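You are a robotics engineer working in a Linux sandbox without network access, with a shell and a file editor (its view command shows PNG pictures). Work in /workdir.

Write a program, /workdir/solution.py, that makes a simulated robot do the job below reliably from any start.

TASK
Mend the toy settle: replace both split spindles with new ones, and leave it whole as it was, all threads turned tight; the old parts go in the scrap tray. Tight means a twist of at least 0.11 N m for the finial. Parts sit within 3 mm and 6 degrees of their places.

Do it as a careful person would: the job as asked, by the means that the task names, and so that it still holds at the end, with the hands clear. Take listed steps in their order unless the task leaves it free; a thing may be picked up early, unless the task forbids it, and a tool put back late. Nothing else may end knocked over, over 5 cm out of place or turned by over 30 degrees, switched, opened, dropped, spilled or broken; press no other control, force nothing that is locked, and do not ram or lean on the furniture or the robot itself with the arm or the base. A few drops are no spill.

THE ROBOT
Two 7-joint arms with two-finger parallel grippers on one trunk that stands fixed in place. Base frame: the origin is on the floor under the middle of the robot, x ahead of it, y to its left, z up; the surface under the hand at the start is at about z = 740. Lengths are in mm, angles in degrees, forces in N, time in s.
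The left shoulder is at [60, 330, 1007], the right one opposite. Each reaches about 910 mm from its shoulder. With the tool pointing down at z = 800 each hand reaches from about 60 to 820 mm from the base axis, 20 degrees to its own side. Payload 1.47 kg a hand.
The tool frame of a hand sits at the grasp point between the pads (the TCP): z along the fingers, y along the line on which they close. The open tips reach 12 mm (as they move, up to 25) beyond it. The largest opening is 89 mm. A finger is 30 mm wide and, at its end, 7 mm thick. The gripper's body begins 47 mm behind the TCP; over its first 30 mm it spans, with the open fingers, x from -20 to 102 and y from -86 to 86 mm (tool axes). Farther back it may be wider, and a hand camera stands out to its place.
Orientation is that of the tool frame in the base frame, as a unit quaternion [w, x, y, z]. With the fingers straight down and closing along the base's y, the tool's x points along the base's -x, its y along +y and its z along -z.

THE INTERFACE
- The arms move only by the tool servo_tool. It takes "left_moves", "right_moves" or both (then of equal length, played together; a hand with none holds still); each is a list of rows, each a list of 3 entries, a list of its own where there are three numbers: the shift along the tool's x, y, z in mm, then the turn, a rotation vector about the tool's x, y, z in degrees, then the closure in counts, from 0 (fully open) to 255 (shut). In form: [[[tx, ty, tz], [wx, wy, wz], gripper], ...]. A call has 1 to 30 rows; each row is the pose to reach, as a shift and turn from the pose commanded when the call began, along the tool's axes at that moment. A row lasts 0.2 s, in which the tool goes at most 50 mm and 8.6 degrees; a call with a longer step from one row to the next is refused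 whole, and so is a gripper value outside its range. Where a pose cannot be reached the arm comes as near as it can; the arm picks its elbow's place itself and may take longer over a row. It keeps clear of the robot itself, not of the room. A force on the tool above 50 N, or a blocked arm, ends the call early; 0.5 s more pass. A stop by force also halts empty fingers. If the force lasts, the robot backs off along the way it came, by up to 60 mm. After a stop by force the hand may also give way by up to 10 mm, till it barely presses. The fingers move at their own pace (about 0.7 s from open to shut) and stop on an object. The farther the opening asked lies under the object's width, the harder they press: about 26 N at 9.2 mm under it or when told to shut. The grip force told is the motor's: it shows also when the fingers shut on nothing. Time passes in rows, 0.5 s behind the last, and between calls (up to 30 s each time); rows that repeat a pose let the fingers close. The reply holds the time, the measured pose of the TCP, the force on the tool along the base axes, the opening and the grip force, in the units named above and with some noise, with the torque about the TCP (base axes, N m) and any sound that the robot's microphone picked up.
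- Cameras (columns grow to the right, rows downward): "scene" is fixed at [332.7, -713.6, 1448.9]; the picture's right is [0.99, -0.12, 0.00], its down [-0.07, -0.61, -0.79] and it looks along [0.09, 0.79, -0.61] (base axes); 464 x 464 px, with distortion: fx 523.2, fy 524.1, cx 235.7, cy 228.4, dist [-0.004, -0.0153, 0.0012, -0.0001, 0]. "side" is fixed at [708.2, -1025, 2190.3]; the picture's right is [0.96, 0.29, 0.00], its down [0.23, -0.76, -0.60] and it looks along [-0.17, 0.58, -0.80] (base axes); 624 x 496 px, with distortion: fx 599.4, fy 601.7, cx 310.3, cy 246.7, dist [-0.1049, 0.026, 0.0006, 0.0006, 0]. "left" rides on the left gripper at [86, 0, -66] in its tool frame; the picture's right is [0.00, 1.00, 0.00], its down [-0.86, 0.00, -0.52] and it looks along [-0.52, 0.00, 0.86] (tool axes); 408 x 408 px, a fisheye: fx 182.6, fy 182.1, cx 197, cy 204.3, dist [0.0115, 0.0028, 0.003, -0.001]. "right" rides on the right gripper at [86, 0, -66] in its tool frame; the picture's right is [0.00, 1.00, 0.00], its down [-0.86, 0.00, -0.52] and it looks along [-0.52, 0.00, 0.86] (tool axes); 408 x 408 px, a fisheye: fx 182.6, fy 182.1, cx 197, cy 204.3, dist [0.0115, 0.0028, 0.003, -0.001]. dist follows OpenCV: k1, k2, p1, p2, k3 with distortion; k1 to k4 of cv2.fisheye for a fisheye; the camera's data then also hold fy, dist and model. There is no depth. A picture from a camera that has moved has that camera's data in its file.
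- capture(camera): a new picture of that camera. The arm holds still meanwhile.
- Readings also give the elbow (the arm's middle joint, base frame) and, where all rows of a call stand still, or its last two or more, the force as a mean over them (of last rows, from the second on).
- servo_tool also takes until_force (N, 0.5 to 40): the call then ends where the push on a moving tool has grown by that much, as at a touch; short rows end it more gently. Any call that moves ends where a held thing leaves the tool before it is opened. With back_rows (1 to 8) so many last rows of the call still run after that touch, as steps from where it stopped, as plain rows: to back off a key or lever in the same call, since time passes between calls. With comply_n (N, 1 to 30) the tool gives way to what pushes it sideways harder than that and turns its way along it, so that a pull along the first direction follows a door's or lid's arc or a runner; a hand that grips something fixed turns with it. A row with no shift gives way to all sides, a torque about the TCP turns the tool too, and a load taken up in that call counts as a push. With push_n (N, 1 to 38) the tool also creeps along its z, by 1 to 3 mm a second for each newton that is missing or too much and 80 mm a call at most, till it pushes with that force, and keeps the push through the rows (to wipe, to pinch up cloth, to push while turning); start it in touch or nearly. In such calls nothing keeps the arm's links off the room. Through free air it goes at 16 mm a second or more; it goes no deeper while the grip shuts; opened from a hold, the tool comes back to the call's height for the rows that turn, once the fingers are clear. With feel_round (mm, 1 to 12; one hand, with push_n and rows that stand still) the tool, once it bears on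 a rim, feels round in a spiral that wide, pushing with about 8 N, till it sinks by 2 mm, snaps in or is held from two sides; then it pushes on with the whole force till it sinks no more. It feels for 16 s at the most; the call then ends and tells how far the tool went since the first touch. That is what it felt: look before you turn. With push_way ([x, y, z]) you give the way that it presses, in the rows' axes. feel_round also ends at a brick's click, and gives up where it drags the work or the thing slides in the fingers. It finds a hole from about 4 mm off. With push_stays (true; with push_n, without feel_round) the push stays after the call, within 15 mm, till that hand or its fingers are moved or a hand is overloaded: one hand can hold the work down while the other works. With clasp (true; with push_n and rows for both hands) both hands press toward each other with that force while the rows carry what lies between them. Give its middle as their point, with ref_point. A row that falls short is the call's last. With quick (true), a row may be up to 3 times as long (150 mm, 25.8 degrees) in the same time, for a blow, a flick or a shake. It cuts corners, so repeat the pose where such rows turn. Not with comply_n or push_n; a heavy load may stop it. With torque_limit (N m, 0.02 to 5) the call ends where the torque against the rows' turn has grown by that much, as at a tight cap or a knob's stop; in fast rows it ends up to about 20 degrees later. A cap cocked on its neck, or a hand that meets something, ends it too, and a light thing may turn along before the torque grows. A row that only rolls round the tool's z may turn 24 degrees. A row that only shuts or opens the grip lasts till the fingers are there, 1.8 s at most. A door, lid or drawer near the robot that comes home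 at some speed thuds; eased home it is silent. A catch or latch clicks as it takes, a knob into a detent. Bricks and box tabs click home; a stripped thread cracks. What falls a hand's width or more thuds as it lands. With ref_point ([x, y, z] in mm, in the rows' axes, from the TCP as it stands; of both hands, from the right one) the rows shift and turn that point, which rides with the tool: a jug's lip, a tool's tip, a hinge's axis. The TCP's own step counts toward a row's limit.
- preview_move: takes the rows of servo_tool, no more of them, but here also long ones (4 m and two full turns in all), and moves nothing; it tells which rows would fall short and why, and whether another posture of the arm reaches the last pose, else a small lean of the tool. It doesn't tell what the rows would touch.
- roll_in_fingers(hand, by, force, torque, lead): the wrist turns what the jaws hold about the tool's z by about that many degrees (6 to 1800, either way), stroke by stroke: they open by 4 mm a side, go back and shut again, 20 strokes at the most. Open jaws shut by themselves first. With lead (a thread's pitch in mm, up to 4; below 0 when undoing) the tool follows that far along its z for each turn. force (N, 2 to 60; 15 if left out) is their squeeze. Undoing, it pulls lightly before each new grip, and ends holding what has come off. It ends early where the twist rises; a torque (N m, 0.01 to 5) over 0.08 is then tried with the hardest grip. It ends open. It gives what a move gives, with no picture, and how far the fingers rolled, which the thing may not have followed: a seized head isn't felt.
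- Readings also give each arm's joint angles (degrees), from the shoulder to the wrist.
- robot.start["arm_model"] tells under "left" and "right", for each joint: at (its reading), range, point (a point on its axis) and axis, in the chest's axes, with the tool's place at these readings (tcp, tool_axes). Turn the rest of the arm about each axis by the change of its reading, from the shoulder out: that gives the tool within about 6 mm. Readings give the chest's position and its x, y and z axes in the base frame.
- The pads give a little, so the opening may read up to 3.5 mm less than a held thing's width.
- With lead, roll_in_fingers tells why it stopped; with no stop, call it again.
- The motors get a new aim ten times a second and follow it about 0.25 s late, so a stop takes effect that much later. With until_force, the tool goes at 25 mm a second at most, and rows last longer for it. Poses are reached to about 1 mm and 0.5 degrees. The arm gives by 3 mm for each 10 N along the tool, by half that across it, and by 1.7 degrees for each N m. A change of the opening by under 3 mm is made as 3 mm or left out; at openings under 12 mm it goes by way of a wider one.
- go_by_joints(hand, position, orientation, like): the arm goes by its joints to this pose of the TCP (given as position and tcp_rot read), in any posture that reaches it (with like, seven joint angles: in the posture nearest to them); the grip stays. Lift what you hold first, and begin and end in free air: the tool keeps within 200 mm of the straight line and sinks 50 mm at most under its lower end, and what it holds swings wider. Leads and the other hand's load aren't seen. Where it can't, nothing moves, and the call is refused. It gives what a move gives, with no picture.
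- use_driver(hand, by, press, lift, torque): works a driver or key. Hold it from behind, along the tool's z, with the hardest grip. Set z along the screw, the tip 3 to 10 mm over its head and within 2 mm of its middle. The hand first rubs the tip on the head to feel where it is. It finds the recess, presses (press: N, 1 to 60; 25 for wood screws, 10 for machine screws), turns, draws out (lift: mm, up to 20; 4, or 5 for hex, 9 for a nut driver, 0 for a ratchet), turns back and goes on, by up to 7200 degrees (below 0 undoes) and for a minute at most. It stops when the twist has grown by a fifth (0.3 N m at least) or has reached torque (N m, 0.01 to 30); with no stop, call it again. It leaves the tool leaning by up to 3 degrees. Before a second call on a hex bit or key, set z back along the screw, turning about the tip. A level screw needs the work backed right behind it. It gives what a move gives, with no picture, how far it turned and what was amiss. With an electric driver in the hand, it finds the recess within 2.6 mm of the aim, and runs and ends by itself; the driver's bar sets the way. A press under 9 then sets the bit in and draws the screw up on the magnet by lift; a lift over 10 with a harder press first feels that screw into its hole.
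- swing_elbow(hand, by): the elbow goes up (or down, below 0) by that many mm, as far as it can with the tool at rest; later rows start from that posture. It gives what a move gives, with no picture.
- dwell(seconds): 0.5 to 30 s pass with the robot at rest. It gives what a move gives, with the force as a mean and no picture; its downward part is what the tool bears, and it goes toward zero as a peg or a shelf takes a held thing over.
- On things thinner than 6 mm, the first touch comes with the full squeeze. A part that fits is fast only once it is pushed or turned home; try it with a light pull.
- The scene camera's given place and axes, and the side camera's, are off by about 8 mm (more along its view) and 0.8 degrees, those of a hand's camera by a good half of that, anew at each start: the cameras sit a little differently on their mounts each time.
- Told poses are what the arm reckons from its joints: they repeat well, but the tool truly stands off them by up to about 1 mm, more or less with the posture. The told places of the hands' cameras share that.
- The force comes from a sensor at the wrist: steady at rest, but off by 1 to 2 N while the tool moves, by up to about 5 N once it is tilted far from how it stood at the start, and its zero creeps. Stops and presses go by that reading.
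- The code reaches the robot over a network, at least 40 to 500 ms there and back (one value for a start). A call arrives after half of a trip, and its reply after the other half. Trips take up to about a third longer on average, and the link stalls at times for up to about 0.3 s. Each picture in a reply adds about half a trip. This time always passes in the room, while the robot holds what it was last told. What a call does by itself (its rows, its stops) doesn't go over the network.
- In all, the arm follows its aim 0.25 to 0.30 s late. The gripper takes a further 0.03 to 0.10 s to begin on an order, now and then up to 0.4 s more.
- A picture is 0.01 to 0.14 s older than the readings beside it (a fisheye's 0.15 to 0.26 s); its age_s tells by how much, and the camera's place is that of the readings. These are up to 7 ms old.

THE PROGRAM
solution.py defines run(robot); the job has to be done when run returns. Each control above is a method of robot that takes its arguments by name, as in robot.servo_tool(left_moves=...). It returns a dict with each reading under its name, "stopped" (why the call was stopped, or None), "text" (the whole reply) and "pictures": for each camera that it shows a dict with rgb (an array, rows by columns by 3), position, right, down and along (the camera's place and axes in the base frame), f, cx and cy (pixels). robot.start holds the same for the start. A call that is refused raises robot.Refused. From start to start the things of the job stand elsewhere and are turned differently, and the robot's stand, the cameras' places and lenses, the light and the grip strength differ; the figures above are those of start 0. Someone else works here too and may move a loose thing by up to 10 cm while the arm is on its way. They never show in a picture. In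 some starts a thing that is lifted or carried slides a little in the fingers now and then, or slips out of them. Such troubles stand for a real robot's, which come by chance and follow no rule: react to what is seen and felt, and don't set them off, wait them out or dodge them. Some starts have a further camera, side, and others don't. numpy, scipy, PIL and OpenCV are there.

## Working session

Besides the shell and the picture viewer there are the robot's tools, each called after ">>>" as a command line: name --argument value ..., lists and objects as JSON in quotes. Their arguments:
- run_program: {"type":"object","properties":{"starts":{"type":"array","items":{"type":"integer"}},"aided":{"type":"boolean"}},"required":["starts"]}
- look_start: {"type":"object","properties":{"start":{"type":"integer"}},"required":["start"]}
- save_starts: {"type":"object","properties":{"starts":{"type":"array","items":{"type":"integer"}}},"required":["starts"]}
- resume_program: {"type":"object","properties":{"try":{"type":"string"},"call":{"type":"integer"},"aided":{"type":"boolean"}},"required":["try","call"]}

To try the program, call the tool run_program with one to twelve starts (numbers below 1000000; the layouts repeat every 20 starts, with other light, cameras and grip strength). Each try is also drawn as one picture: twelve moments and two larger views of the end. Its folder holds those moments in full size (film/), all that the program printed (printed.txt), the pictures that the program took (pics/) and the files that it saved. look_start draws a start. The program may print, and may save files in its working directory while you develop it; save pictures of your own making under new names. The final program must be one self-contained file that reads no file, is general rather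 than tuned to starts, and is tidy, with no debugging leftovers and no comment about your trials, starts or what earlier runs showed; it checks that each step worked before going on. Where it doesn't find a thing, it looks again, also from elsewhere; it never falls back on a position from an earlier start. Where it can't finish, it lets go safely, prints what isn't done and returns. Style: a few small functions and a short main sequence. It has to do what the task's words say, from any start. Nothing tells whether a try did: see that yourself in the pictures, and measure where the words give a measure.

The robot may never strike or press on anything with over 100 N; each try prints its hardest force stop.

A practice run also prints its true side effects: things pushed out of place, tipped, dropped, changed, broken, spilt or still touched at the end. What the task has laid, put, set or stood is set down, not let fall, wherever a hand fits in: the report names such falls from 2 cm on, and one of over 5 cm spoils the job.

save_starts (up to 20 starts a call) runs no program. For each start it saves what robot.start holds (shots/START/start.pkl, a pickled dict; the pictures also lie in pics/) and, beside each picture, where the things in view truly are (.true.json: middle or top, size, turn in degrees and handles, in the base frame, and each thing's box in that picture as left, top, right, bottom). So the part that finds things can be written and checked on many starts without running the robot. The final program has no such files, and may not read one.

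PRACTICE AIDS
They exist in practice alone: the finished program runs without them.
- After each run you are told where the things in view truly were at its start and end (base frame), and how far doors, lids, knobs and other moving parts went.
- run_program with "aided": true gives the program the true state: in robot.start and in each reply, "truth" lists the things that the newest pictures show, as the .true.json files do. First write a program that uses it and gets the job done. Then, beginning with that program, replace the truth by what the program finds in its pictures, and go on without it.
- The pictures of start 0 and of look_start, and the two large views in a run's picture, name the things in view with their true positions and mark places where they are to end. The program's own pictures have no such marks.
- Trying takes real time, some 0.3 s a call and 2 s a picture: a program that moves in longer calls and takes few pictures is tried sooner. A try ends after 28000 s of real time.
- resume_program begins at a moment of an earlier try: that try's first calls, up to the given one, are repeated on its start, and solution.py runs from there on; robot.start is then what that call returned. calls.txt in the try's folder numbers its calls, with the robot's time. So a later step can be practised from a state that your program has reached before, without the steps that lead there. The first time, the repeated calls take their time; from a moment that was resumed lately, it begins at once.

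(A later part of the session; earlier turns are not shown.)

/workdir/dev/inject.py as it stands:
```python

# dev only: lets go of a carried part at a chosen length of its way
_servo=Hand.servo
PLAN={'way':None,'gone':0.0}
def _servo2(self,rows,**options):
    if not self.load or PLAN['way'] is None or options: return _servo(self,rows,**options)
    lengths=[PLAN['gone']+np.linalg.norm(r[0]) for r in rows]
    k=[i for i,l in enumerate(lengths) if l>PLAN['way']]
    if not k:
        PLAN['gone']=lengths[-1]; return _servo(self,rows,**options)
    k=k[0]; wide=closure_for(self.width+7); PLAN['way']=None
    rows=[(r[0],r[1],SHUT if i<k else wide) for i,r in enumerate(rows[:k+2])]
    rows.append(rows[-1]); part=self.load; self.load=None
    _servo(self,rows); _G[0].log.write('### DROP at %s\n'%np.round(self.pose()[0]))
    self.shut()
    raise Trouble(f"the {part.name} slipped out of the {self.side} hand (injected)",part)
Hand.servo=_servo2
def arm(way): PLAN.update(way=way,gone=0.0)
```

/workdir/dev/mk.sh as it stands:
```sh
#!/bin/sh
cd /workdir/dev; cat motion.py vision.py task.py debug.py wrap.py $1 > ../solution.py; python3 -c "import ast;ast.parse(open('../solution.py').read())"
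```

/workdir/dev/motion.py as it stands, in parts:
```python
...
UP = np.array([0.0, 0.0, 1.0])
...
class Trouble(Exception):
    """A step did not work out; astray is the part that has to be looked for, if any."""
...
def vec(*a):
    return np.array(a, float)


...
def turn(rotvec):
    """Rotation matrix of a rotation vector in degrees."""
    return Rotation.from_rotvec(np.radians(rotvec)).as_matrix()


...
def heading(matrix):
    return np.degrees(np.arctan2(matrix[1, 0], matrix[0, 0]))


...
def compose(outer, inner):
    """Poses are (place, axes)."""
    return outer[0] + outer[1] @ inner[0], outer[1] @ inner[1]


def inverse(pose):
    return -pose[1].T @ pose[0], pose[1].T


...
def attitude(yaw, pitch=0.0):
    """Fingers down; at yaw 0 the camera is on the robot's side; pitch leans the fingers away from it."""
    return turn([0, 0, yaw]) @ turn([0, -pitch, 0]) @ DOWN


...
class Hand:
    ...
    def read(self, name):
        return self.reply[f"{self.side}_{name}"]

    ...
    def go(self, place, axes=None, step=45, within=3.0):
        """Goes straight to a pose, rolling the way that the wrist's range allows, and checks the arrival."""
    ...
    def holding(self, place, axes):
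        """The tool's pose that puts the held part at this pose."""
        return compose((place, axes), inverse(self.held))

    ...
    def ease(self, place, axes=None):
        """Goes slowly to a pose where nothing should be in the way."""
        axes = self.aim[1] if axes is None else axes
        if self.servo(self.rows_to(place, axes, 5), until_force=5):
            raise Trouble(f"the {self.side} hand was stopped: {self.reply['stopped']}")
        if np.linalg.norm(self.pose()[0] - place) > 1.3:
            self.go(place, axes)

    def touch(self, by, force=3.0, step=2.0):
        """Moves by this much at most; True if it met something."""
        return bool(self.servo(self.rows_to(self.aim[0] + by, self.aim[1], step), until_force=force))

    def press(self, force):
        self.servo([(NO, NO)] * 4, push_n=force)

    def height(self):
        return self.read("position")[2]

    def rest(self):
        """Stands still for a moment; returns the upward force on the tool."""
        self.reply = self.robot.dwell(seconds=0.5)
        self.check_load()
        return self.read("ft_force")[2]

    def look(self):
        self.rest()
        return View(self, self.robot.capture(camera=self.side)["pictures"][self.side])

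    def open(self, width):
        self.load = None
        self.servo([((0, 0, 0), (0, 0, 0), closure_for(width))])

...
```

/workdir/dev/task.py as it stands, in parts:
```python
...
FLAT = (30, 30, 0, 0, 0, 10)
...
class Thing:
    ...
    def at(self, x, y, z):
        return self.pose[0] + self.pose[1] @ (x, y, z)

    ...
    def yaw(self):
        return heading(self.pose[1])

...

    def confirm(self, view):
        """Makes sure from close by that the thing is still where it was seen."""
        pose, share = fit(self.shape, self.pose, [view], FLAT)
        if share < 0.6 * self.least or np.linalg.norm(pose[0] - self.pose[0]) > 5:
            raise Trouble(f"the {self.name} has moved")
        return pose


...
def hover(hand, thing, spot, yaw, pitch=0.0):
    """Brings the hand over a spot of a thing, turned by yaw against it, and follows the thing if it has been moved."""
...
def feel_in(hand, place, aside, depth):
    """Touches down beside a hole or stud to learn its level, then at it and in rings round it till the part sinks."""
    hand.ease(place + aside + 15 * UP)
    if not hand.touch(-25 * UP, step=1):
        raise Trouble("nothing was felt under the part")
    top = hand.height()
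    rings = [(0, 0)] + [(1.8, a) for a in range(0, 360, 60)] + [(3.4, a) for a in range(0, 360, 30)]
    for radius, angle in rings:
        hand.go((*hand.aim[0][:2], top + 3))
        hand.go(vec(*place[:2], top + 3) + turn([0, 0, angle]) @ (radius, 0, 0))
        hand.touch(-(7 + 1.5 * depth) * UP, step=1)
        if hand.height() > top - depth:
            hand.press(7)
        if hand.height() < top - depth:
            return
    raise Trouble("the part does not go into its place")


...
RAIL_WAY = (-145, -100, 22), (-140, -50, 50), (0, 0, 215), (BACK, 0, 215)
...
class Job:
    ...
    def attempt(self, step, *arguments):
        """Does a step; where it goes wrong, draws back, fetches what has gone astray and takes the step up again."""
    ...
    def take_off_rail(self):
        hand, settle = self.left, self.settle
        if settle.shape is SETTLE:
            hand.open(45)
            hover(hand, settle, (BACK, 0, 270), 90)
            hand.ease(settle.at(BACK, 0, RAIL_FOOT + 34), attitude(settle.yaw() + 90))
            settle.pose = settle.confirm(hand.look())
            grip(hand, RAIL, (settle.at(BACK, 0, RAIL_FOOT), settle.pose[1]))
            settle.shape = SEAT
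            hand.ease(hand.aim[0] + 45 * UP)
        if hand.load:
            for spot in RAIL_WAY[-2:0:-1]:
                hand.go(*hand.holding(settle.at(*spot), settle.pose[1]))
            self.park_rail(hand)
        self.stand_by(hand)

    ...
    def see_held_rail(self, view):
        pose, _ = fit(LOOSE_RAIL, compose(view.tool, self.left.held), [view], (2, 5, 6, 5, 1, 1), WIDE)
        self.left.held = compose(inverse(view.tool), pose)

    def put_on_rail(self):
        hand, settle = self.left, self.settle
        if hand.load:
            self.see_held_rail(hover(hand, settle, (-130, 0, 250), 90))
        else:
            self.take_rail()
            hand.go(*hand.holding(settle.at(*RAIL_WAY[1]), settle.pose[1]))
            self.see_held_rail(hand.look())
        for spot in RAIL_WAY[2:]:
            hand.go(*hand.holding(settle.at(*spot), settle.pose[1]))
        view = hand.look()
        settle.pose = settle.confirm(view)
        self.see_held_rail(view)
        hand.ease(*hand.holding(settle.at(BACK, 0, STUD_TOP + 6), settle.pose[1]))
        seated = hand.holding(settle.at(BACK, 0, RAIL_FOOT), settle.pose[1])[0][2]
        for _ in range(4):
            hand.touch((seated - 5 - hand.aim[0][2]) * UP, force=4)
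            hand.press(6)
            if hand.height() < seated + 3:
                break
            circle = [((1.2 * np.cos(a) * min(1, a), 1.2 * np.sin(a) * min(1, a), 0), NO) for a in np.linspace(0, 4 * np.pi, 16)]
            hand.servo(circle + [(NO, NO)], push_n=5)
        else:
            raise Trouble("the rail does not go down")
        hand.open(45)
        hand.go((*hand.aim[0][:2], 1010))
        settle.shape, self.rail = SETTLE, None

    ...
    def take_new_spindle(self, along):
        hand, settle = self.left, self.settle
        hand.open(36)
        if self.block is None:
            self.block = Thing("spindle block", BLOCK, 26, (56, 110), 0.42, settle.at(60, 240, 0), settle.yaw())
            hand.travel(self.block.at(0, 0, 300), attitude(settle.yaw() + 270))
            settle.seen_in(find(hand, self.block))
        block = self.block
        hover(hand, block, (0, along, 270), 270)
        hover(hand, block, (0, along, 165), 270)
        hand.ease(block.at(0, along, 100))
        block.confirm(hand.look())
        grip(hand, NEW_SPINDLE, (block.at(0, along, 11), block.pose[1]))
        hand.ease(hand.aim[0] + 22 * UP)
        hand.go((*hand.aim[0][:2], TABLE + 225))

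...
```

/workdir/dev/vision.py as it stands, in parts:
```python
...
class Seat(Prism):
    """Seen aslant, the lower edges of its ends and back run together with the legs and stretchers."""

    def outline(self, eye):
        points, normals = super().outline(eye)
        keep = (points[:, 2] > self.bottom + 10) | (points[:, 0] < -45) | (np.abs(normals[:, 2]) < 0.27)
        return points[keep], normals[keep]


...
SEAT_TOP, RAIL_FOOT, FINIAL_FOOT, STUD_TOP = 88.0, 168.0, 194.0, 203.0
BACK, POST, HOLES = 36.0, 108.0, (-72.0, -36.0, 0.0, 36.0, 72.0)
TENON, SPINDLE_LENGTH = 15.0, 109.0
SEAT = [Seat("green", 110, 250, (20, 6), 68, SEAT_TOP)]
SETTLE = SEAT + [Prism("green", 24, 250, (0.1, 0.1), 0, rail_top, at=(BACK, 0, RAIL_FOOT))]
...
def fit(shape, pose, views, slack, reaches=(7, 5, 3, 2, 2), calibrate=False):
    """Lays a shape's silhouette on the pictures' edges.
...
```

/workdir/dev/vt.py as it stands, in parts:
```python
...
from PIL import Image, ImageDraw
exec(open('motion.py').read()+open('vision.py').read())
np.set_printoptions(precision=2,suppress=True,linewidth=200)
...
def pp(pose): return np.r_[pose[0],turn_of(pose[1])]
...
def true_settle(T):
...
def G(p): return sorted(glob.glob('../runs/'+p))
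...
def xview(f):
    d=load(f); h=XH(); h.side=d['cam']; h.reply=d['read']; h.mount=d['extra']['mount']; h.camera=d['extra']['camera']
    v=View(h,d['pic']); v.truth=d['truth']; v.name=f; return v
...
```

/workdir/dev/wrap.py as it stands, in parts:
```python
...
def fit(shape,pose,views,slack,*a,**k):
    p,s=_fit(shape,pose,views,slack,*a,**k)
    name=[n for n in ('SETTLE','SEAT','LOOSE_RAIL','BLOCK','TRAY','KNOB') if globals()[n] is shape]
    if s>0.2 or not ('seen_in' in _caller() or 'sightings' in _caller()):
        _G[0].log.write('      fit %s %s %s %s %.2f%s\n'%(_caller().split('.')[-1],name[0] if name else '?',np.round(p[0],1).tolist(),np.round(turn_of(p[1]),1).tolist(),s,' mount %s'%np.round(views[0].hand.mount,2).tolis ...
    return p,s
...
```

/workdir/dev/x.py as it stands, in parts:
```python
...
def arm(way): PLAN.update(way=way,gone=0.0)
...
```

View /workdir/v/a.png

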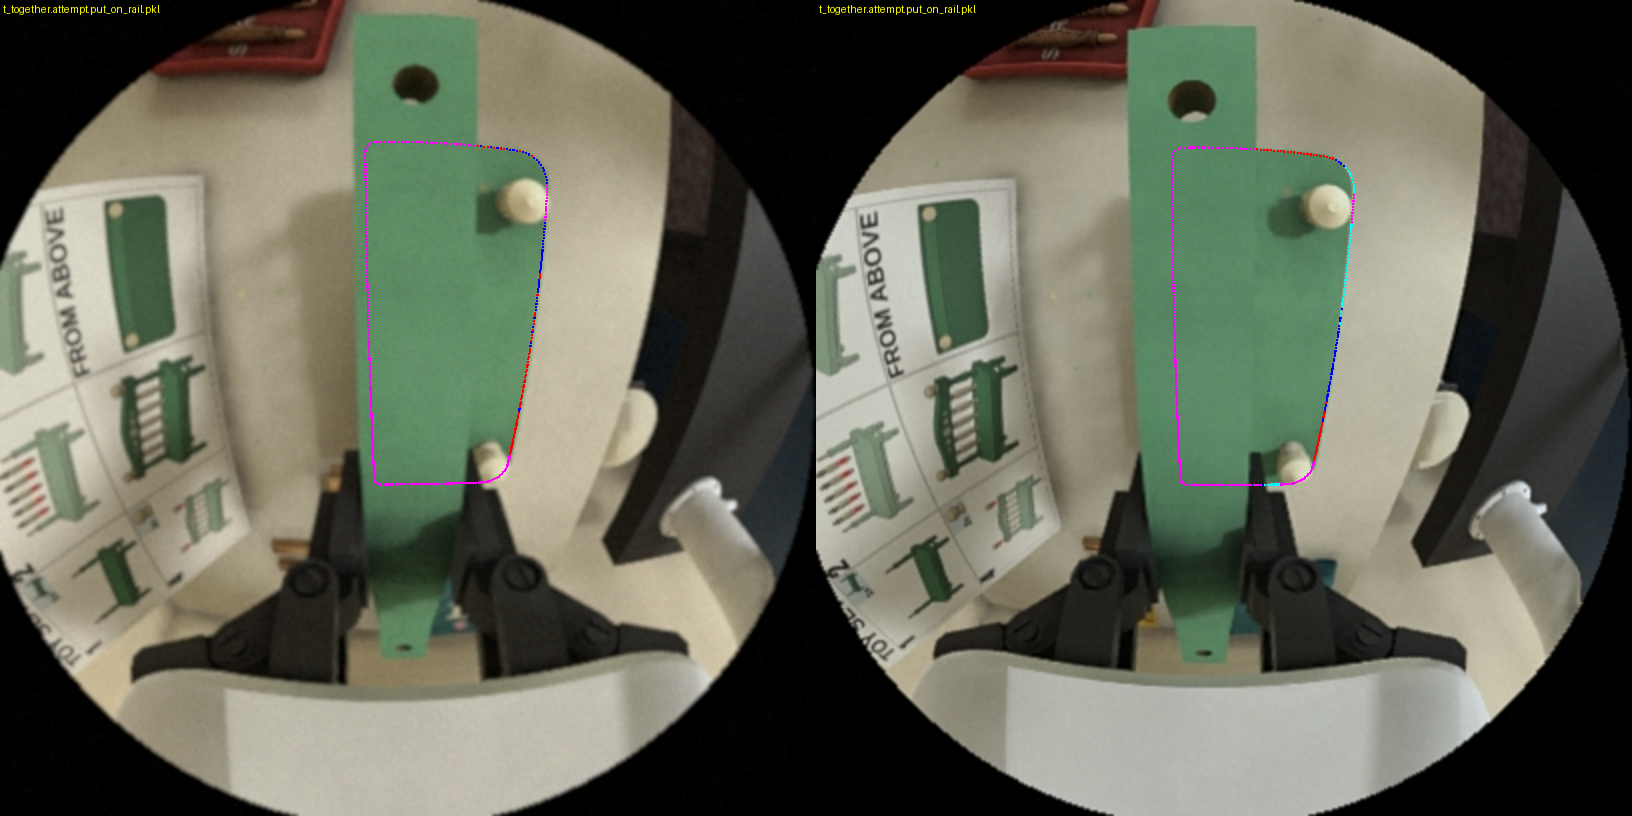

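```bash
cd /workdir/dev; python3 - <<'E'
v=open('vision.py').read()
v=v.replace('''    """Seen aslant, the lower edges of its ends and back run together with the legs and stretchers."""

    def outline(self, eye):
        points, normals = super().outline(eye)
        keep = (points[:, 2] > self.bottom + 10) | (points[:, 0] < -45) | (np.abs(normals[:, 2]) < 0.27)
        return points[keep], normals[keep]
''','''    """The seat from its front edge to x = depth; seen aslant, its other lower edges run together with the legs."""

    def __init__(self, depth):
        super().__init__("green", 110, 250, (20, 6), 68, SEAT_TOP)
        self.depth = depth

    def outline(self, eye):
        points, normals = super().outline(eye)
        keep = (points[:, 2] > self.bottom + 10) | (points[:, 0] < -45) | (np.abs(normals[:, 2]) < 0.27)
        keep &= points[:, 0] < self.depth
        return points[keep], normals[keep]
''')
v=v.replace('''SEAT = [Seat("green", 110, 250, (20, 6), 68, SEAT_TOP)]''','''SEAT, SEAT_FRONT = [Seat(60)], [Seat(-5)]''')
open('vision.py','w').write(v)
s=open('task.py').read()
s=s.replace('''    def confirm(self, view):
        """Makes sure from close by that the thing is still where it was seen."""
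        pose, share = fit(self.shape, self.pose, [view], FLAT)
        if share < 0.6 * self.least or np.linalg.norm(pose[0] - self.pose[0]) > 5:
''','''    def confirm(self, view, shape=None):
        """Makes sure from close by that the thing is still where it was seen."""
        pose, share = fit(shape or self.shape, self.pose, [view], FLAT)
        shift, spin = compose(inverse(self.pose), pose)
        if share < 0.8 * self.least or np.linalg.norm(shift) > 5 or abs(heading(spin)) > 2.5:
''')
s=s.replace('''        hand.go((*hand.aim[0][:2], top + 3))
        hand.go(vec(*place[:2], top + 3) + turn([0, 0, angle]) @ (radius, 0, 0))
        hand.touch(-(7 + 1.5 * depth) * UP, step=1)
        if hand.height() > top - depth:
            hand.press(7)
        if hand.height() < top - depth:
            return
''','''        hand.go((*hand.aim[0][:2], top + 5))
        hand.go(vec(*place[:2], top + 5) + turn([0, 0, angle]) @ (radius, 0, 0))
        hand.touch(-(9 + 1.5 * depth) * UP, step=1)
        if hand.height() > top - depth:
            hand.press(7)
        if hand.height() < top - depth:
            return
        top = max(top, hand.height())
''')
a=s.index('''        for spot in RAIL_WAY[2:]:
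            hand.go(*hand.holding''')
b=s.index('''        hand.open(45)
        hand.go((*hand.aim[0][:2], 1010))
        settle.shape, self.rail = SETTLE, None''')
s=s[:a]+'''        hand.go(*hand.holding(settle.at(*RAIL_WAY[2]), settle.pose[1]))
        free = hand.rest()
        if not any(self.onto_studs(*aside) for aside in ((0, 0), (1.2, 0), (-1.2, 0), (0, 1.2), (0, -1.2))):
            raise Trouble("the rail does not go over the studs")
        seated = hand.holding(settle.at(BACK, 0, RAIL_FOOT), settle.pose[1])[0][2]
        hand.touch((seated - 5 - hand.aim[0][2]) * UP, force=4)
        if hand.height() < seated + 10:
            hand.press(6)
        if hand.height() > seated + 3:
            hand.shift(25 * UP, step=5)
            if hand.rest() < free - 2:
                hand.shift(-25 * UP, step=5)
                hand.open(45)
            raise Trouble("the rail does not go down")
'''+s[b:]
s=s.replace('''    def put_on_rail(self):
''','''    def onto_studs(self, dx, dy):
        """Lowers the held rail till the studs are just inside it; False if one end of it comes to rest instead."""
        hand, settle = self.left, self.settle
        hand.go(*hand.holding(settle.at(*RAIL_WAY[3]), settle.pose[1]))
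        view = hand.look()
        settle.pose = settle.confirm(view, SEAT_FRONT)
        self.see_held_rail(view)
        hand.ease(*hand.holding(settle.at(BACK + dx, dy, STUD_TOP + 6), settle.pose[1]))
        free = vec(*hand.read("ft_torque"))
        return not hand.touch(-10 * UP, step=1) and abs((hand.read("ft_torque") - free) @ settle.pose[1][:, 0]) < 0.1

    def put_on_rail(self):
''')
s=s.replace('''        hover(hand, block, (0, along, 270), 270)
        hover(hand, block, (0, along, 165), 270)''','''        for height in (270, 165):
            hover(hand, block, (0, along, height), 285)''').replace('attitude(settle.yaw() + 270))\n            settle.seen_in','attitude(settle.yaw() + 285))\n            settle.seen_in')
open('task.py','w').write(s)
w=open('wrap.py').read().replace("('SETTLE','SEAT',","('SETTLE','SEAT','SEAT_FRONT',")
open('wrap.py','w').write(w)
E
cat > c1.py <<'E'
exec(open('vt.py').read())
import re
for f in G('02[15]_*/snap_0[56]?_*attempt.put_on_rail.pkl'):
    v=xview(f); T=true_settle(v.truth)
    if T is None or v.tool[0][2]<960: continue
    prior=(T[0]+[1,-1,0],T[1]); p,s=fit(SEAT_FRONT,prior,[v],FLAT); p2,s2=fit(SEAT,prior,[v],FLAT)
    print(f[8:26],(pp(p)-pp(T))[[0,1,5]],round(s,2),(pp(p2)-pp(T))[[0,1,5]],round(s2,2))
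E
python3 c1.py
```

```text
021_start27/snap_0 [ 0.16 -0.19 -0.05] 0.78 [ 0.16 -0.16 -0.05] 0.39
021_start36/snap_0 [ 0.09  0.5  -0.13] 0.79 [ 0.09  0.5  -0.13] 0.39
021_start37/snap_0 [-0.96  0.36 -0.46] 0.72 [-0.96  0.36 -0.46] 0.34
021_start40/snap_0 [-1.11  0.4   0.19] 0.78 [-1.11  0.4   0.2 ] 0.37
021_start43/snap_0 [-0.12  0.64 -0.6 ] 0.72 [-0.12  0.64 -0.6 ] 0.34
021_start45/snap_0 [ 0.08  1.16 -0.4 ] 0.77 [ 0.08  1.17 -0.4 ] 0.36
021_start46/snap_0 [-0.02  0.81 -0.66] 0.77 [-0.03  0.81 -0.67] 0.37
021_start47/snap_0 [0.18 1.02 0.53] 0.8 [0.18 0.98 0.53] 0.4
021_start48/snap_0 [ 0.07  0.01 -0.39] 0.78 [ 0.07  0.01 -0.39] 0.38
021_start49/snap_0 [ 0.09  0.37 -0.37] 0.78 [ 0.09  0.39 -0.37] 0.38
021_start49/snap_0 [-0.08  0.23 -0.42] 0.78 [-0.08  0.21 -0.42] 0.39
025_start19/snap_0 [ 0.32 -0.17  0.42] 0.8 [ 0.32 -0.18  0.41] 0.39
025_start20/snap_0 [-1.46 -0.7   0.85] 0.8 [-1.46 -0.7   0.85] 0.39
025_start28/snap_0 [0.57 0.32 0.33] 0.8 [0.58 0.31 0.32] 0.39
025_start34/snap_0 [0.37 0.4  0.18] 0.8 [0.37 0.4  0.18] 0.39
025_start35/snap_0 [-0.57  0.68 -0.44] 0.72 [-0.57  0.68 -0.44] 0.34
025_start39/snap_0 [ 0.17 -0.82  0.3 ] 0.78 [ 0.17 -0.79  0.3 ] 0.38
025_start5/snap_05 [ 0.05 -0.27  0.34] 0.77 [ 0.05 -0.28  0.34] 0.37
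025_start50/snap_0 [-0.46 -0.55  0.22] 0.79 [-0.46 -0.54  0.22] 0.38
025_start51/snap_0 [0.28 0.17 0.24] 0.78 [0.28 0.18 0.24] 0.37
025_start52/snap_0 [ 0.53 -0.58 -0.37] 0.8 [ 0.53 -0.57 -0.36] 0.4
025_start53/snap_0 [ 0.26 -0.92  0.85] 0.8 [ 0.26 -0.91  0.85] 0.4
025_start8/snap_05 [-0.56  0.28 -0.23] 0.71 [2.13 1.24 2.06] 0.17
```

```bash
cd /workdir/dev; cat > x4.py <<'E'
CALLS,SECS=1500,2700
_run0=_run
def _run(robot):
    rng=np.random.default_rng(int(abs(robot.start['left_position'][0]*977+robot.start['right_position'][1]*131)))
    todo={'scrap_spindle':(rng.integers(2),rng.uniform(110,380)), ('take_off_rail','put_on_rail')[rng.integers(2)]:(0,rng.uniform(90,300))}
    print(todo)
    for name,(skip,way) in todo.items():
        def patch(name=name,skip=skip,way=way,old=getattr(Job,name),count=[0]):
            def step(self,*a):
                count[0]+=1
                if count[0]==skip+1: arm(way)
                try: return old(self,*a)
                finally: arm(None)
            setattr(Job,name,step)
        patch()
    _run0(robot)
E
cat inject.py x4.py > x.py; sh mk.sh x.py
```

```text
(no output)
```

>>> run_program --starts '[0,1,2,3,4,6,7,8,9,11,13,17]' --aided true

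```text
start 0: the program ran to its end; ended at 1244 s after 684 calls; force stops 0; side effects: none; picture: runs/026_start0/film.png
truly, at the start (base frame, mm): toy settle seat middle [410.0, 40.0, 841.0], turned -90.0 degrees; cream spindle middle [446.0, 112.0, 867.0], turned -90.0 degrees; cream spindle middle [490.0, 295.0, 805.0], turned -90.0 degrees; cream spindle middle [446.0, 40.0, 867.0], turned -90.0 degrees; cream spindle middle [446.0, 4.0, 867.0], turned -90.0 degrees; cream spindle middle [490.0, 245.0, 805.0], turned -90.0 degrees; crest rail middle [446.0, 40.0, 928.0], turned -90.0 degrees; finial middle [446.0, 148.0, 950.0], turned -90.0 degrees; finial middle [446.0, -68.0, 950.0], turned -90.0 degrees; split spindle middle [446.0, 76.0, 867.0], turned -90.0 degrees; split spindle middle [446.0, -32.0, 867.0], turned -90.0 degrees; scrap top [517.0, -221.0, 745.0], turned -75.0 degrees; stubby wax brush middle [315.0, -300.0, 783.0], turned -90.0 degrees; spindle block middle [490.0, 270.0, 753.0], turned -90.0 degrees; scrap tray middle [517.0, -221.0, 755.0], turned -75.0 degrees
truly, at the end (base frame, mm): toy settle seat middle [412.0, 41.0, 841.0], turned -90.0 degrees; cream spindle middle [448.0, 113.0, 867.0], turned -90.0 degrees; cream spindle middle [447.0, -31.0, 867.0], turned -91.0 degrees; cream spindle middle [448.0, 41.0, 867.0], turned -90.0 degrees; cream spindle middle [447.0, 5.0, 867.0], turned -90.0 degrees; cream spindle middle [448.0, 77.0, 867.0], turned -90.0 degrees; crest rail middle [448.0, 42.0, 928.0], turned -90.0 degrees; finial middle [449.0, 149.0, 950.0], turned 25.0 degrees; finial middle [447.0, -67.0, 950.0], turned 25.0 degrees; split spindle middle [511.0, -206.0, 753.0], turned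 -75.0 degrees; split spindle middle [518.0, -242.0, 752.0], turned 107.0 degrees; scrap top [517.0, -221.0, 745.0], turned -75.0 degrees; stubby wax brush middle [315.0, -300.0, 783.0], turned -90.0 degrees; brown wax pot middle [355.0, -360.0, 766.0], turned -90.0 degrees; white wax pot middle [355.0, -440.0, 766.0], turned -90.0 degrees; yellow wax pot middle [355.0, -520.0, 766.0], turned -90.0 degrees
{'scrap_spindle': (np.int64(0), 229.22244724794527), 'put_on_rail': (0, 165.82357471777203)}
   (trouble t=354.8 call 198: the split spindle slipped out of the right hand (injected) in hover.travel.go)
the split spindle slipped out of the right hand (injected)
   seen split spindle [   1. -209.    7.] yaw -89 slope 0 up 0.00 ('split spindle', array([ 0.5, -0.7,  0.6]))
   grip right True [ 0.  0. 18.] lean [-0.  0.  0.] yaw 90 call 242
   (trouble t=708.2 call 407: the rail slipped out of the left hand (injected) in step.put_on_rail.go)
the rail slipped out of the left hand (injected)
   seen rail [-97. -27.  20.] yaw 9 slope -0 up 1.00 ('crest rail', array([-0.5, -0.8, -0. ]))
   grip right False [-5. 30. 25.] lean [  0. -12.   0.] yaw -90 call 450
   seen rail [-144.  122.   20.] yaw -1 slope 0 up 1.00 ('crest rail', array([-1.4, -1.1, -0. ]))
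   grip right True [ 0. 30. 18.] lean [-0. -0.  0.] yaw -90 call 504
The settle is mended.
t 1243.9 calls 684 real 1464

start 1: the program ran to its end; ended at 1325 s after 745 calls; force stops 0; side effects: none; picture: runs/026_start1/film.png
truly, at the start (base frame, mm): toy settle seat middle [410.0, 40.0, 841.0], turned -90.0 degrees; cream spindle middle [446.0, 112.0, 867.0], turned -90.0 degrees; cream spindle middle [511.0, 286.0, 805.0], turned -84.0 degrees; cream spindle middle [446.0, 40.0, 867.0], turned -90.0 degrees; cream spindle middle [446.0, 4.0, 867.0], turned -90.0 degrees; cream spindle middle [516.0, 236.0, 805.0], turned -84.0 degrees; crest rail middle [446.0, 40.0, 928.0], turned -90.0 degrees; finial middle [446.0, 148.0, 950.0], turned -90.0 degrees; finial middle [446.0, -68.0, 950.0], turned -90.0 degrees; split spindle middle [446.0, 76.0, 867.0], turned -90.0 degrees; split spindle middle [446.0, -32.0, 867.0], turned -90.0 degrees; scrap top [517.0, -249.0, 745.0], turned -101.0 degrees; stubby wax brush middle [315.0, -300.0, 783.0], turned -90.0 degrees
truly, at the end (base frame, mm): toy settle seat middle [412.0, 41.0, 841.0], turned -91.0 degrees; cream spindle middle [449.0, 112.0, 867.0], turned -91.0 degrees; cream spindle middle [447.0, -32.0, 867.0], turned -91.0 degrees; cream spindle middle [448.0, 40.0, 867.0], turned -91.0 degrees; cream spindle middle [448.0, 4.0, 867.0], turned -91.0 degrees; cream spindle middle [449.0, 76.0, 867.0], turned -91.0 degrees; crest rail middle [448.0, 40.0, 928.0], turned -91.0 degrees; finial middle [450.0, 148.0, 950.0], turned 14.0 degrees; finial middle [447.0, -68.0, 950.0], turned 17.0 degrees; split spindle middle [517.0, -233.0, 753.0], turned -102.0 degrees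; split spindle middle [511.0, -262.0, 753.0], turned -101.0 degrees; scrap top [517.0, -249.0, 745.0], turned -101.0 degrees; stubby wax brush middle [315.0, -300.0, 783.0], turned -90.0 degrees; brown wax pot middle [355.0, -360.0, 766.0], turned -90.0 degrees; white wax pot middle [355.0, -440.0, 766.0], turned -90.0 degrees; yellow wax pot middle [355.0, -520.0, 766.0], turned -90.0 degrees
{'scrap_spindle': (np.int64(1), 157.43069348223798), 'take_off_rail': (0, 222.3098650825979)}
   (trouble t=292.6 call 170: the rail slipped out of the left hand (injected) in step.take_off_rail.go)
the rail slipped out of the left hand (injected)
   seen rail [-119.  -44.   20.] yaw 1 slope -0 up 1.00 ('crest rail', array([-0.1, -0.3,  0. ]))
   grip right False [-5. 30. 25.] lean [ -0. -12.   0.] yaw -90 call 213
   seen rail [-147.  120.   20.] yaw -0 slope -0 up 1.00 ('crest rail', array([-0.4,  0.1,  0. ]))
   grip right True [-0. 30. 18.] lean [ 0. -0.  0.] yaw -90 call 267
   (trouble t=570.1 call 333: the split spindle slipped out of the right hand (injected) in scrap_spindle.pull_spindle.go)
the split spindle slipped out of the right hand (injected)
   seen split spindle [  83. -111.    7.] yaw 13 slope 0 up 0.00 ('split spindle', array([-0.9,  0.5,  0.6]))
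   grip right False [  0. -30.  22.] lean [20. -0.  0.] yaw -90 call 376
   (trouble t=662.1 call 383: the split spindle slipped out of the right hand in ease.servo.check_load)
the split spindle slipped out of the right hand
   seen split spindle [  86. -113.    7.] yaw 14 slope 0 up 0.00 ('split spindle', array([-0.3,  0.2,  0.6]))
   grip right False [  0. -30.  22.] lean [20. -0.  0.] yaw -90 call 427
   seen split spindle [-149.  121.    7.] yaw -0 slope -0 up -0.00 ('split spindle', array([-0.9,  0.2, -0.4]))
   grip right True [ 0.  0. 18.] lean [ 0. -0.  0.] yaw 90 call 482
The settle is mended.
t 1324.4 calls 745 real 1494

start 2: the program ran to its end; ended at 1183 s after 670 calls; force stops 0; side effects: none; picture: runs/026_start2/film.png
truly, at the start (base frame, mm): toy settle seat middle [410.0, 40.0, 841.0], turned -90.0 degrees; cream spindle middle [446.0, 112.0, 867.0], turned -90.0 degrees; cream spindle middle [511.0, 289.0, 805.0], turned -88.0 degrees; cream spindle middle [446.0, 40.0, 867.0], turned -90.0 degrees; cream spindle middle [446.0, 4.0, 867.0], turned -90.0 degrees; cream spindle middle [513.0, 239.0, 805.0], turned -88.0 degrees; crest rail middle [446.0, 40.0, 928.0], turned -90.0 degrees; finial middle [446.0, 148.0, 950.0], turned -90.0 degrees; finial middle [446.0, -68.0, 950.0], turned -90.0 degrees; split spindle middle [446.0, 76.0, 867.0], turned -90.0 degrees; split spindle middle [446.0, -32.0, 867.0], turned -90.0 degrees; scrap top [540.0, -211.0, 745.0], turned -98.0 degrees; stubby wax brush middle [315.0, -300.0, 783.0], turned -90.0 degrees; scrap tray middle [540.0, -211.0, 755.0], turned -98.0 degrees
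truly, at the end (base frame, mm): toy settle seat middle [411.0, 41.0, 841.0], turned -91.0 degrees; cream spindle middle [447.0, 113.0, 867.0], turned -91.0 degrees; cream spindle middle [446.0, -31.0, 867.0], turned -91.0 degrees; cream spindle middle [447.0, 41.0, 867.0], turned -91.0 degrees; cream spindle middle [446.0, 5.0, 867.0], turned -90.0 degrees; cream spindle middle [447.0, 77.0, 867.0], turned -90.0 degrees; crest rail middle [446.0, 40.0, 928.0], turned -91.0 degrees; finial middle [448.0, 149.0, 950.0], turned 23.0 degrees; finial middle [446.0, -67.0, 950.0], turned 23.0 degrees; split spindle middle [539.0, -195.0, 753.0], turned -98.0 degrees; split spindle middle [535.0, -227.0, 753.0], turned 81.0 degrees; scrap top [540.0, -211.0, 745.0], turned -98.0 degrees; stubby wax brush middle [315.0, -300.0, 783.0], turned -90.0 degrees; brown wax pot middle [355.0, -360.0, 766.0], turned -90.0 degrees; white wax pot middle [355.0, -440.0, 766.0], turned -90.0 degrees; yellow wax pot middle [355.0, -520.0, 766.0], turned -90.0 degrees
{'scrap_spindle': (np.int64(0), 138.48606596826835), 'take_off_rail': (0, 249.38423085177223)}
   (trouble t=289.7 call 171: the rail slipped out of the left hand (injected) in step.take_off_rail.go)
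the rail slipped out of the left hand (injected)
   seen rail [-163.  -48.   12.] yaw 1 slope -0 up 0.00 ('crest rail', array([ 0.3, -0.1,  0. ]))
   grip right True [ 0. 30. 18.] lean [ 0.  0. -0.] yaw -90 call 215
   (trouble t=460.9 call 268: the split spindle slipped out of the right hand (injected) in scrap_spindle.pull_spindle.go)
the split spindle slipped out of the right hand (injected)
   seen split spindle [  63. -152.    7.] yaw -91 slope 0 up 0.00 ('split spindle', array([-0. ,  0.3,  0.6]))
   grip right False [ 0. 36. 18.] lean [ 0.  0. -0.] yaw 90 call 311
   seen split spindle [-155.  121.    7.] yaw -0 slope 0 up 0.00 ('split spindle', array([0.6, 0.2, 0.6]))
   grip right True [ 0. -0. 18.] lean [ 0. -0.  0.] yaw 90 call 368
The settle is mended.
t 1183.1 calls 670 real 1390

start 3: the program ran to its end; ended at 1134 s after 628 calls; force stops 0; side effects: none; picture: runs/026_start3/film.png
truly, at the start (base frame, mm): toy settle seat middle [410.0, 40.0, 841.0], turned -90.0 degrees; cream spindle middle [446.0, 112.0, 867.0], turned -90.0 degrees; cream spindle middle [523.0, 281.0, 805.0], turned -84.0 degrees; cream spindle middle [446.0, 40.0, 867.0], turned -90.0 degrees; cream spindle middle [446.0, 4.0, 867.0], turned -90.0 degrees; cream spindle middle [528.0, 232.0, 805.0], turned -84.0 degrees; crest rail middle [446.0, 40.0, 928.0], turned -90.0 degrees; finial middle [446.0, 148.0, 950.0], turned -90.0 degrees; finial middle [446.0, -68.0, 950.0], turned -90.0 degrees; split spindle middle [446.0, 76.0, 867.0], turned -90.0 degrees; split spindle middle [446.0, -32.0, 867.0], turned -90.0 degrees; scrap top [575.0, -246.0, 745.0], turned -70.0 degrees; stubby wax brush middle [315.0, -300.0, 783.0], turned -90.0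 degrees; spindle block middle [525.0, 256.0, 753.0], turned -84.0 degrees
truly, at the end (base frame, mm): toy settle seat middle [411.0, 41.0, 841.0], turned -90.0 degrees; cream spindle middle [447.0, 113.0, 867.0], turned -90.0 degrees; cream spindle middle [448.0, -31.0, 867.0], turned -90.0 degrees; cream spindle middle [447.0, 42.0, 867.0], turned -90.0 degrees; cream spindle middle [447.0, 6.0, 867.0], turned -90.0 degrees; cream spindle middle [447.0, 77.0, 867.0], turned -89.0 degrees; crest rail middle [447.0, 42.0, 928.0], turned -90.0 degrees; finial middle [446.0, 150.0, 950.0], turned 26.0 degrees; finial middle [448.0, -66.0, 950.0], turned 20.0 degrees; split spindle middle [565.0, -230.0, 753.0], turned 109.0 degrees; split spindle middle [576.0, -260.0, 752.0], turned -70.0 degrees; scrap top [575.0, -246.0, 745.0], turned -70.0 degrees; stubby wax brush middle [315.0, -300.0, 783.0], turned -90.0 degrees; brown wax pot middle [355.0, -360.0, 766.0], turned -90.0 degrees; white wax pot middle [355.0, -440.0, 766.0], turned -90.0 degrees; yellow wax pot middle [355.0, -520.0, 766.0], turned -90.0 degrees
{'scrap_spindle': (np.int64(1), 330.49061691165673), 'put_on_rail': (0, 100.16415761824688)}
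   (trouble t=405.1 call 231: the split spindle slipped out of the right hand (injected) in hover.travel.go)
the split spindle slipped out of the right hand (injected)
   seen split spindle [  13. -214.    7.] yaw -90 slope -0 up -0.00 ('split spindle', array([-0. , -0.8,  0.6]))
   grip right True [ 0.  0. 18.] lean [-0. -0.  0.] yaw 90 call 275
   (trouble t=697.6 call 399: the rail slipped out of the left hand (injected) in step.put_on_rail.go)
the rail slipped out of the left hand (injected)
   seen rail [-134.  -47.   20.] yaw 0 slope 0 up 1.00 ('crest rail', array([ 0.5, -1.1, -0. ]))
   grip right True [ 0. 30. 18.] lean [-0. -0.  0.] yaw -90 call 443
The settle is mended.
t 1133.3 calls 628 real 1354

start 4: the program ran to its end; ended at 1412 s after 791 calls; force stops 0; side effects: none; picture: runs/026_start4/film.png
truly, at the start (base frame, mm): toy settle seat middle [460.0, 40.0, 841.0], turned -90.0 degrees; cream spindle middle [496.0, 112.0, 867.0], turned -90.0 degrees; cream spindle middle [560.0, 299.0, 805.0], turned -81.0 degrees; cream spindle middle [496.0, 40.0, 867.0], turned -90.0 degrees; cream spindle middle [496.0, 4.0, 867.0], turned -90.0 degrees; cream spindle middle [568.0, 250.0, 805.0], turned -81.0 degrees; crest rail middle [496.0, 40.0, 928.0], turned -90.0 degrees; finial middle [496.0, 148.0, 950.0], turned -90.0 degrees; finial middle [496.0, -68.0, 950.0], turned -90.0 degrees; split spindle middle [496.0, 76.0, 867.0], turned -90.0 degrees; split spindle middle [496.0, -32.0, 867.0], turned -90.0 degrees; scrap top [614.0, -244.0, 745.0], turned -97.0 degrees; stubby wax brush middle [365.0, -300.0, 783.0], turned -90.0 degrees; brown wax pot middle [405.0, -360.0, 766.0], turned -90.0 degrees; wax pot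 lid middle [320.0, -360.0, 746.0], turned -90.0 degrees
truly, at the end (base frame, mm): toy settle seat middle [461.0, 39.0, 841.0], turned -90.0 degrees; cream spindle middle [496.0, 111.0, 867.0], turned -90.0 degrees; cream spindle middle [560.0, 299.0, 805.0], turned -81.0 degrees; cream spindle middle [496.0, 39.0, 867.0], turned -90.0 degrees; cream spindle middle [497.0, 4.0, 867.0], turned -90.0 degrees; cream spindle middle [568.0, 250.0, 805.0], turned -81.0 degrees; crest rail middle [316.0, -60.0, 760.0], turned -90.0 degrees; finial middle [429.0, 131.0, 844.0], turned 109.0 degrees; finial middle [427.0, -52.0, 844.0], turned 128.0 degrees; split spindle middle [496.0, 75.0, 867.0], turned -90.0 degrees; split spindle middle [248.0, 106.0, 747.0], turned -154.0 degrees; scrap top [614.0, -244.0, 745.0], turned -97.0 degrees; stubby wax brush middle [365.0, -300.0, 783.0], turned -90.0 degrees; brown wax pot middle [405.0, -360.0, 766.0], turned -90.0 degrees; white wax pot middle [405.0, -440.0, 766.0], turned -90.0 degrees; spindle block middle [564.0, 274.0, 753.0], turned -81.0 degrees
[-5. 30. 25.] lean [  0. -12.   0.] yaw -90 call 214
   seen rail [-147.  120.   20.] yaw -0 slope -0 up 1.00 ('crest rail', array([ 0.1, -0.3,  0. ]))
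   grip right True [ 0. 30. 18.] lean [-0.  0.  0.] yaw -90 call 268
   (trouble t=533.3 call 305: the split spindle slipped out of the right hand (injected) in hover.travel.go)
the split spindle slipped out of the right hand (injected)
   seen split spindle [  98. -266.   30.] yaw -106 slope -18 up -0.30 ('split spindle', array([ 6.2, -0.5, -2.1]))
   grip right False [  0. -46.  21.] lean [-12.   0.   0.] yaw -90 call 383
   (trouble t=688.7 call 390: the fingers did not close on the split spindle in retrieve.pick_up.grip)
the fingers did not close on the split spindle
   seen split spindle [  98. -266.   30.] yaw -106 slope -20 up -0.34 ('split spindle', array([ 6.3, -0.8, -2.2]))
   grip right False [ -0. -46.  21.] lean [-12.   0.   0.] yaw -90 call 468
   (trouble t=841.2 call 475: the fingers did not close on the split spindle in retrieve.pick_up.grip)
the fingers did not close on the split spindle
   seen split spindle [  98. -266.   30.] yaw -105 slope -20 up -0.34 ('split spindle', array([ 6.2, -0.7, -2.1]))
   grip right False [  0. -46.  21.] lean [-12.   0.   0.] yaw -90 call 553
   (trouble t=989.6 call 560: the fingers did not close on the split spindle in retrieve.pick_up.grip)
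the fingers did not close on the split spindle
   seen split spindle [  99. -266.   30.] yaw -105 slope -20 up -0.34 ('split spindle', array([ 5.6, -0.5, -2.9]))
   grip right False [  0. -46.  21.] lean [-12.   0.   0.] yaw -90 call 638
   (trouble t=1137.3 call 645: the fingers did not close on the split spindle in retrieve.pick_up.grip)
the fingers did not close on the split spindle
   seen split spindle [ 102. -266.   28.] yaw -103 slope -19 up -0.33 ('split spindle', array([ 4.2, -0.1, -1.2]))
   grip right False [ -0. -46.  21.] lean [-12.   0.   0.] yaw -90 call 723
   seen split spindle [-150.  125.    7.] yaw 1 slope -0 up -0.00 ('split spindle', array([-0.2,  0.4, -0.4]))
   grip right True [ 0.  0. 18.] lean [-0.  0.  0.] yaw 90 call 779
   (trouble t=1403.0 call 787: the fingers did not close on the split spindle in retrieve.pick_up.grip)
the fingers did not close on the split spindle
Stopped: the fingers did not close on the split spindle. Not done: putting the split spindles in the tray, fitting the new spindles, putting the rail and the finials back, tightening the finials.
t 1412.2 calls 791 real 1558

start 6: the program ran to its end; ended at 626 s after 377 calls; force stops 0; side effects: none; picture: runs/026_start6/film.png
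truly, at the start (base frame, mm): toy settle seat middle [410.0, 90.0, 841.0], turned -90.0 degrees; cream spindle middle [446.0, 162.0, 867.0], turned -90.0 degrees; cream spindle middle [497.0, 344.0, 805.0], turned -88.0 degrees; cream spindle middle [446.0, 90.0, 867.0], turned -90.0 degrees; cream spindle middle [446.0, 54.0, 867.0], turned -90.0 degrees; cream spindle middle [498.0, 294.0, 805.0], turned -88.0 degrees; crest rail middle [446.0, 90.0, 928.0], turned -90.0 degrees; finial middle [446.0, 198.0, 950.0], turned -90.0 degrees; finial middle [446.0, -18.0, 950.0], turned -90.0 degrees; split spindle middle [446.0, 126.0, 867.0], turned -90.0 degrees; split spindle middle [446.0, 18.0, 867.0], turned -90.0 degrees; scrap top [532.0, -157.0, 745.0], turned -77.0 degrees
truly, at the end (base frame, mm): toy settle seat middle [410.0, 90.0, 841.0], turned -90.0 degrees; cream spindle middle [446.0, 162.0, 867.0], turned -90.0 degrees; cream spindle middle [497.0, 344.0, 805.0], turned -88.0 degrees; cream spindle middle [446.0, 90.0, 867.0], turned -90.0 degrees; cream spindle middle [446.0, 55.0, 867.0], turned -90.0 degrees; cream spindle middle [498.0, 294.0, 805.0], turned -88.0 degrees; crest rail middle [321.0, 61.0, 760.0], turned -86.0 degrees; finial middle [378.0, 183.0, 844.0], turned 101.0 degrees; finial middle [378.0, -1.0, 844.0], turned 124.0 degrees; split spindle middle [446.0, 126.0, 867.0], turned -90.0 degrees; split spindle middle [447.0, 19.0, 867.0], turned -90.0 degrees; scrap top [532.0, -157.0, 745.0], turned -77.0 degrees; stubby wax brush middle [315.0, -250.0, 783.0], turned -90.0 degrees; brown wax pot middle [355.0, -310.0, 766.0], turned -90.0 degrees; white wax pot middle [355.0, -390.0, 766.0], turned -90.0 degrees; spindle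 block middle [498.0, 319.0, 753.0], turned -88.0 degrees
{'scrap_spindle': (np.int64(0), 208.33211067434675), 'take_off_rail': (0, 163.54989277891647)}
   (trouble t=294.8 call 171: the rail slipped out of the left hand (injected) in step.take_off_rail.go)
the rail slipped out of the left hand (injected)
   seen rail [-89. -29.  20.] yaw 4 slope 0 up 1.00 ('crest rail', array([ 0.8, -1.9,  0. ]))
   (trouble t=354.3 call 215: no hand can get at the rail in retrieve.pick_up.best_grip)
no hand can get at the rail
   seen rail [-89. -30.  20.] yaw 4 slope -0 up 1.00 ('crest rail', array([ 0.9, -1.8,  0. ]))
   (trouble t=418.2 call 255: no hand can get at the rail in retrieve.pick_up.best_grip)
no hand can get at the rail
   seen rail [-89. -29.  20.] yaw 4 slope 0 up 1.00 ('crest rail', array([ 0.9, -2. ,  0. ]))
   (trouble t=482.3 call 295: no hand can get at the rail in retrieve.pick_up.best_grip)
no hand can get at the rail
   seen rail [-89. -29.  20.] yaw 4 slope 0 up 1.00 ('crest rail', array([ 0.9, -2. ,  0. ]))
   (trouble t=547.2 call 335: no hand can get at the rail in retrieve.pick_up.best_grip)
no hand can get at the rail
   seen rail [-89. -29.  20.] yaw 4 slope -0 up 1.00 ('crest rail', array([ 0.8, -2.1,  0. ]))
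   (trouble t=610.6 call 375: no hand can get at the rail in retrieve.pick_up.best_grip)
no hand can get at the rail
Stopped: no hand can get at the rail. Not done: taking the settle apart, putting the split spindles in the tray, fitting the new spindles, putting the rail and the finials back, tightening the finials.
t 626.2 calls 377 real 747

start 7: the program ran to its end; ended at 1042 s after 625 calls; force stops 0; side effects: none; picture: runs/026_start7/film.png
truly, at the start (base frame, mm): toy settle seat middle [460.0, 40.0, 841.0], turned -90.0 degrees; cream spindle middle [496.0, 112.0, 867.0], turned -90.0 degrees; cream spindle middle [540.0, 295.0, 805.0], turned -90.0 degrees; cream spindle middle [496.0, 40.0, 867.0], turned -90.0 degrees; cream spindle middle [496.0, 4.0, 867.0], turned -90.0 degrees; cream spindle middle [540.0, 245.0, 805.0], turned -90.0 degrees; crest rail middle [496.0, 40.0, 928.0], turned -90.0 degrees; finial middle [496.0, 148.0, 950.0], turned -90.0 degrees; finial middle [496.0, -68.0, 950.0], turned -90.0 degrees; split spindle middle [496.0, 76.0, 867.0], turned -90.0 degrees; split spindle middle [496.0, -32.0, 867.0], turned -90.0 degrees; scrap top [558.0, -253.0, 745.0], turned -97.0 degrees
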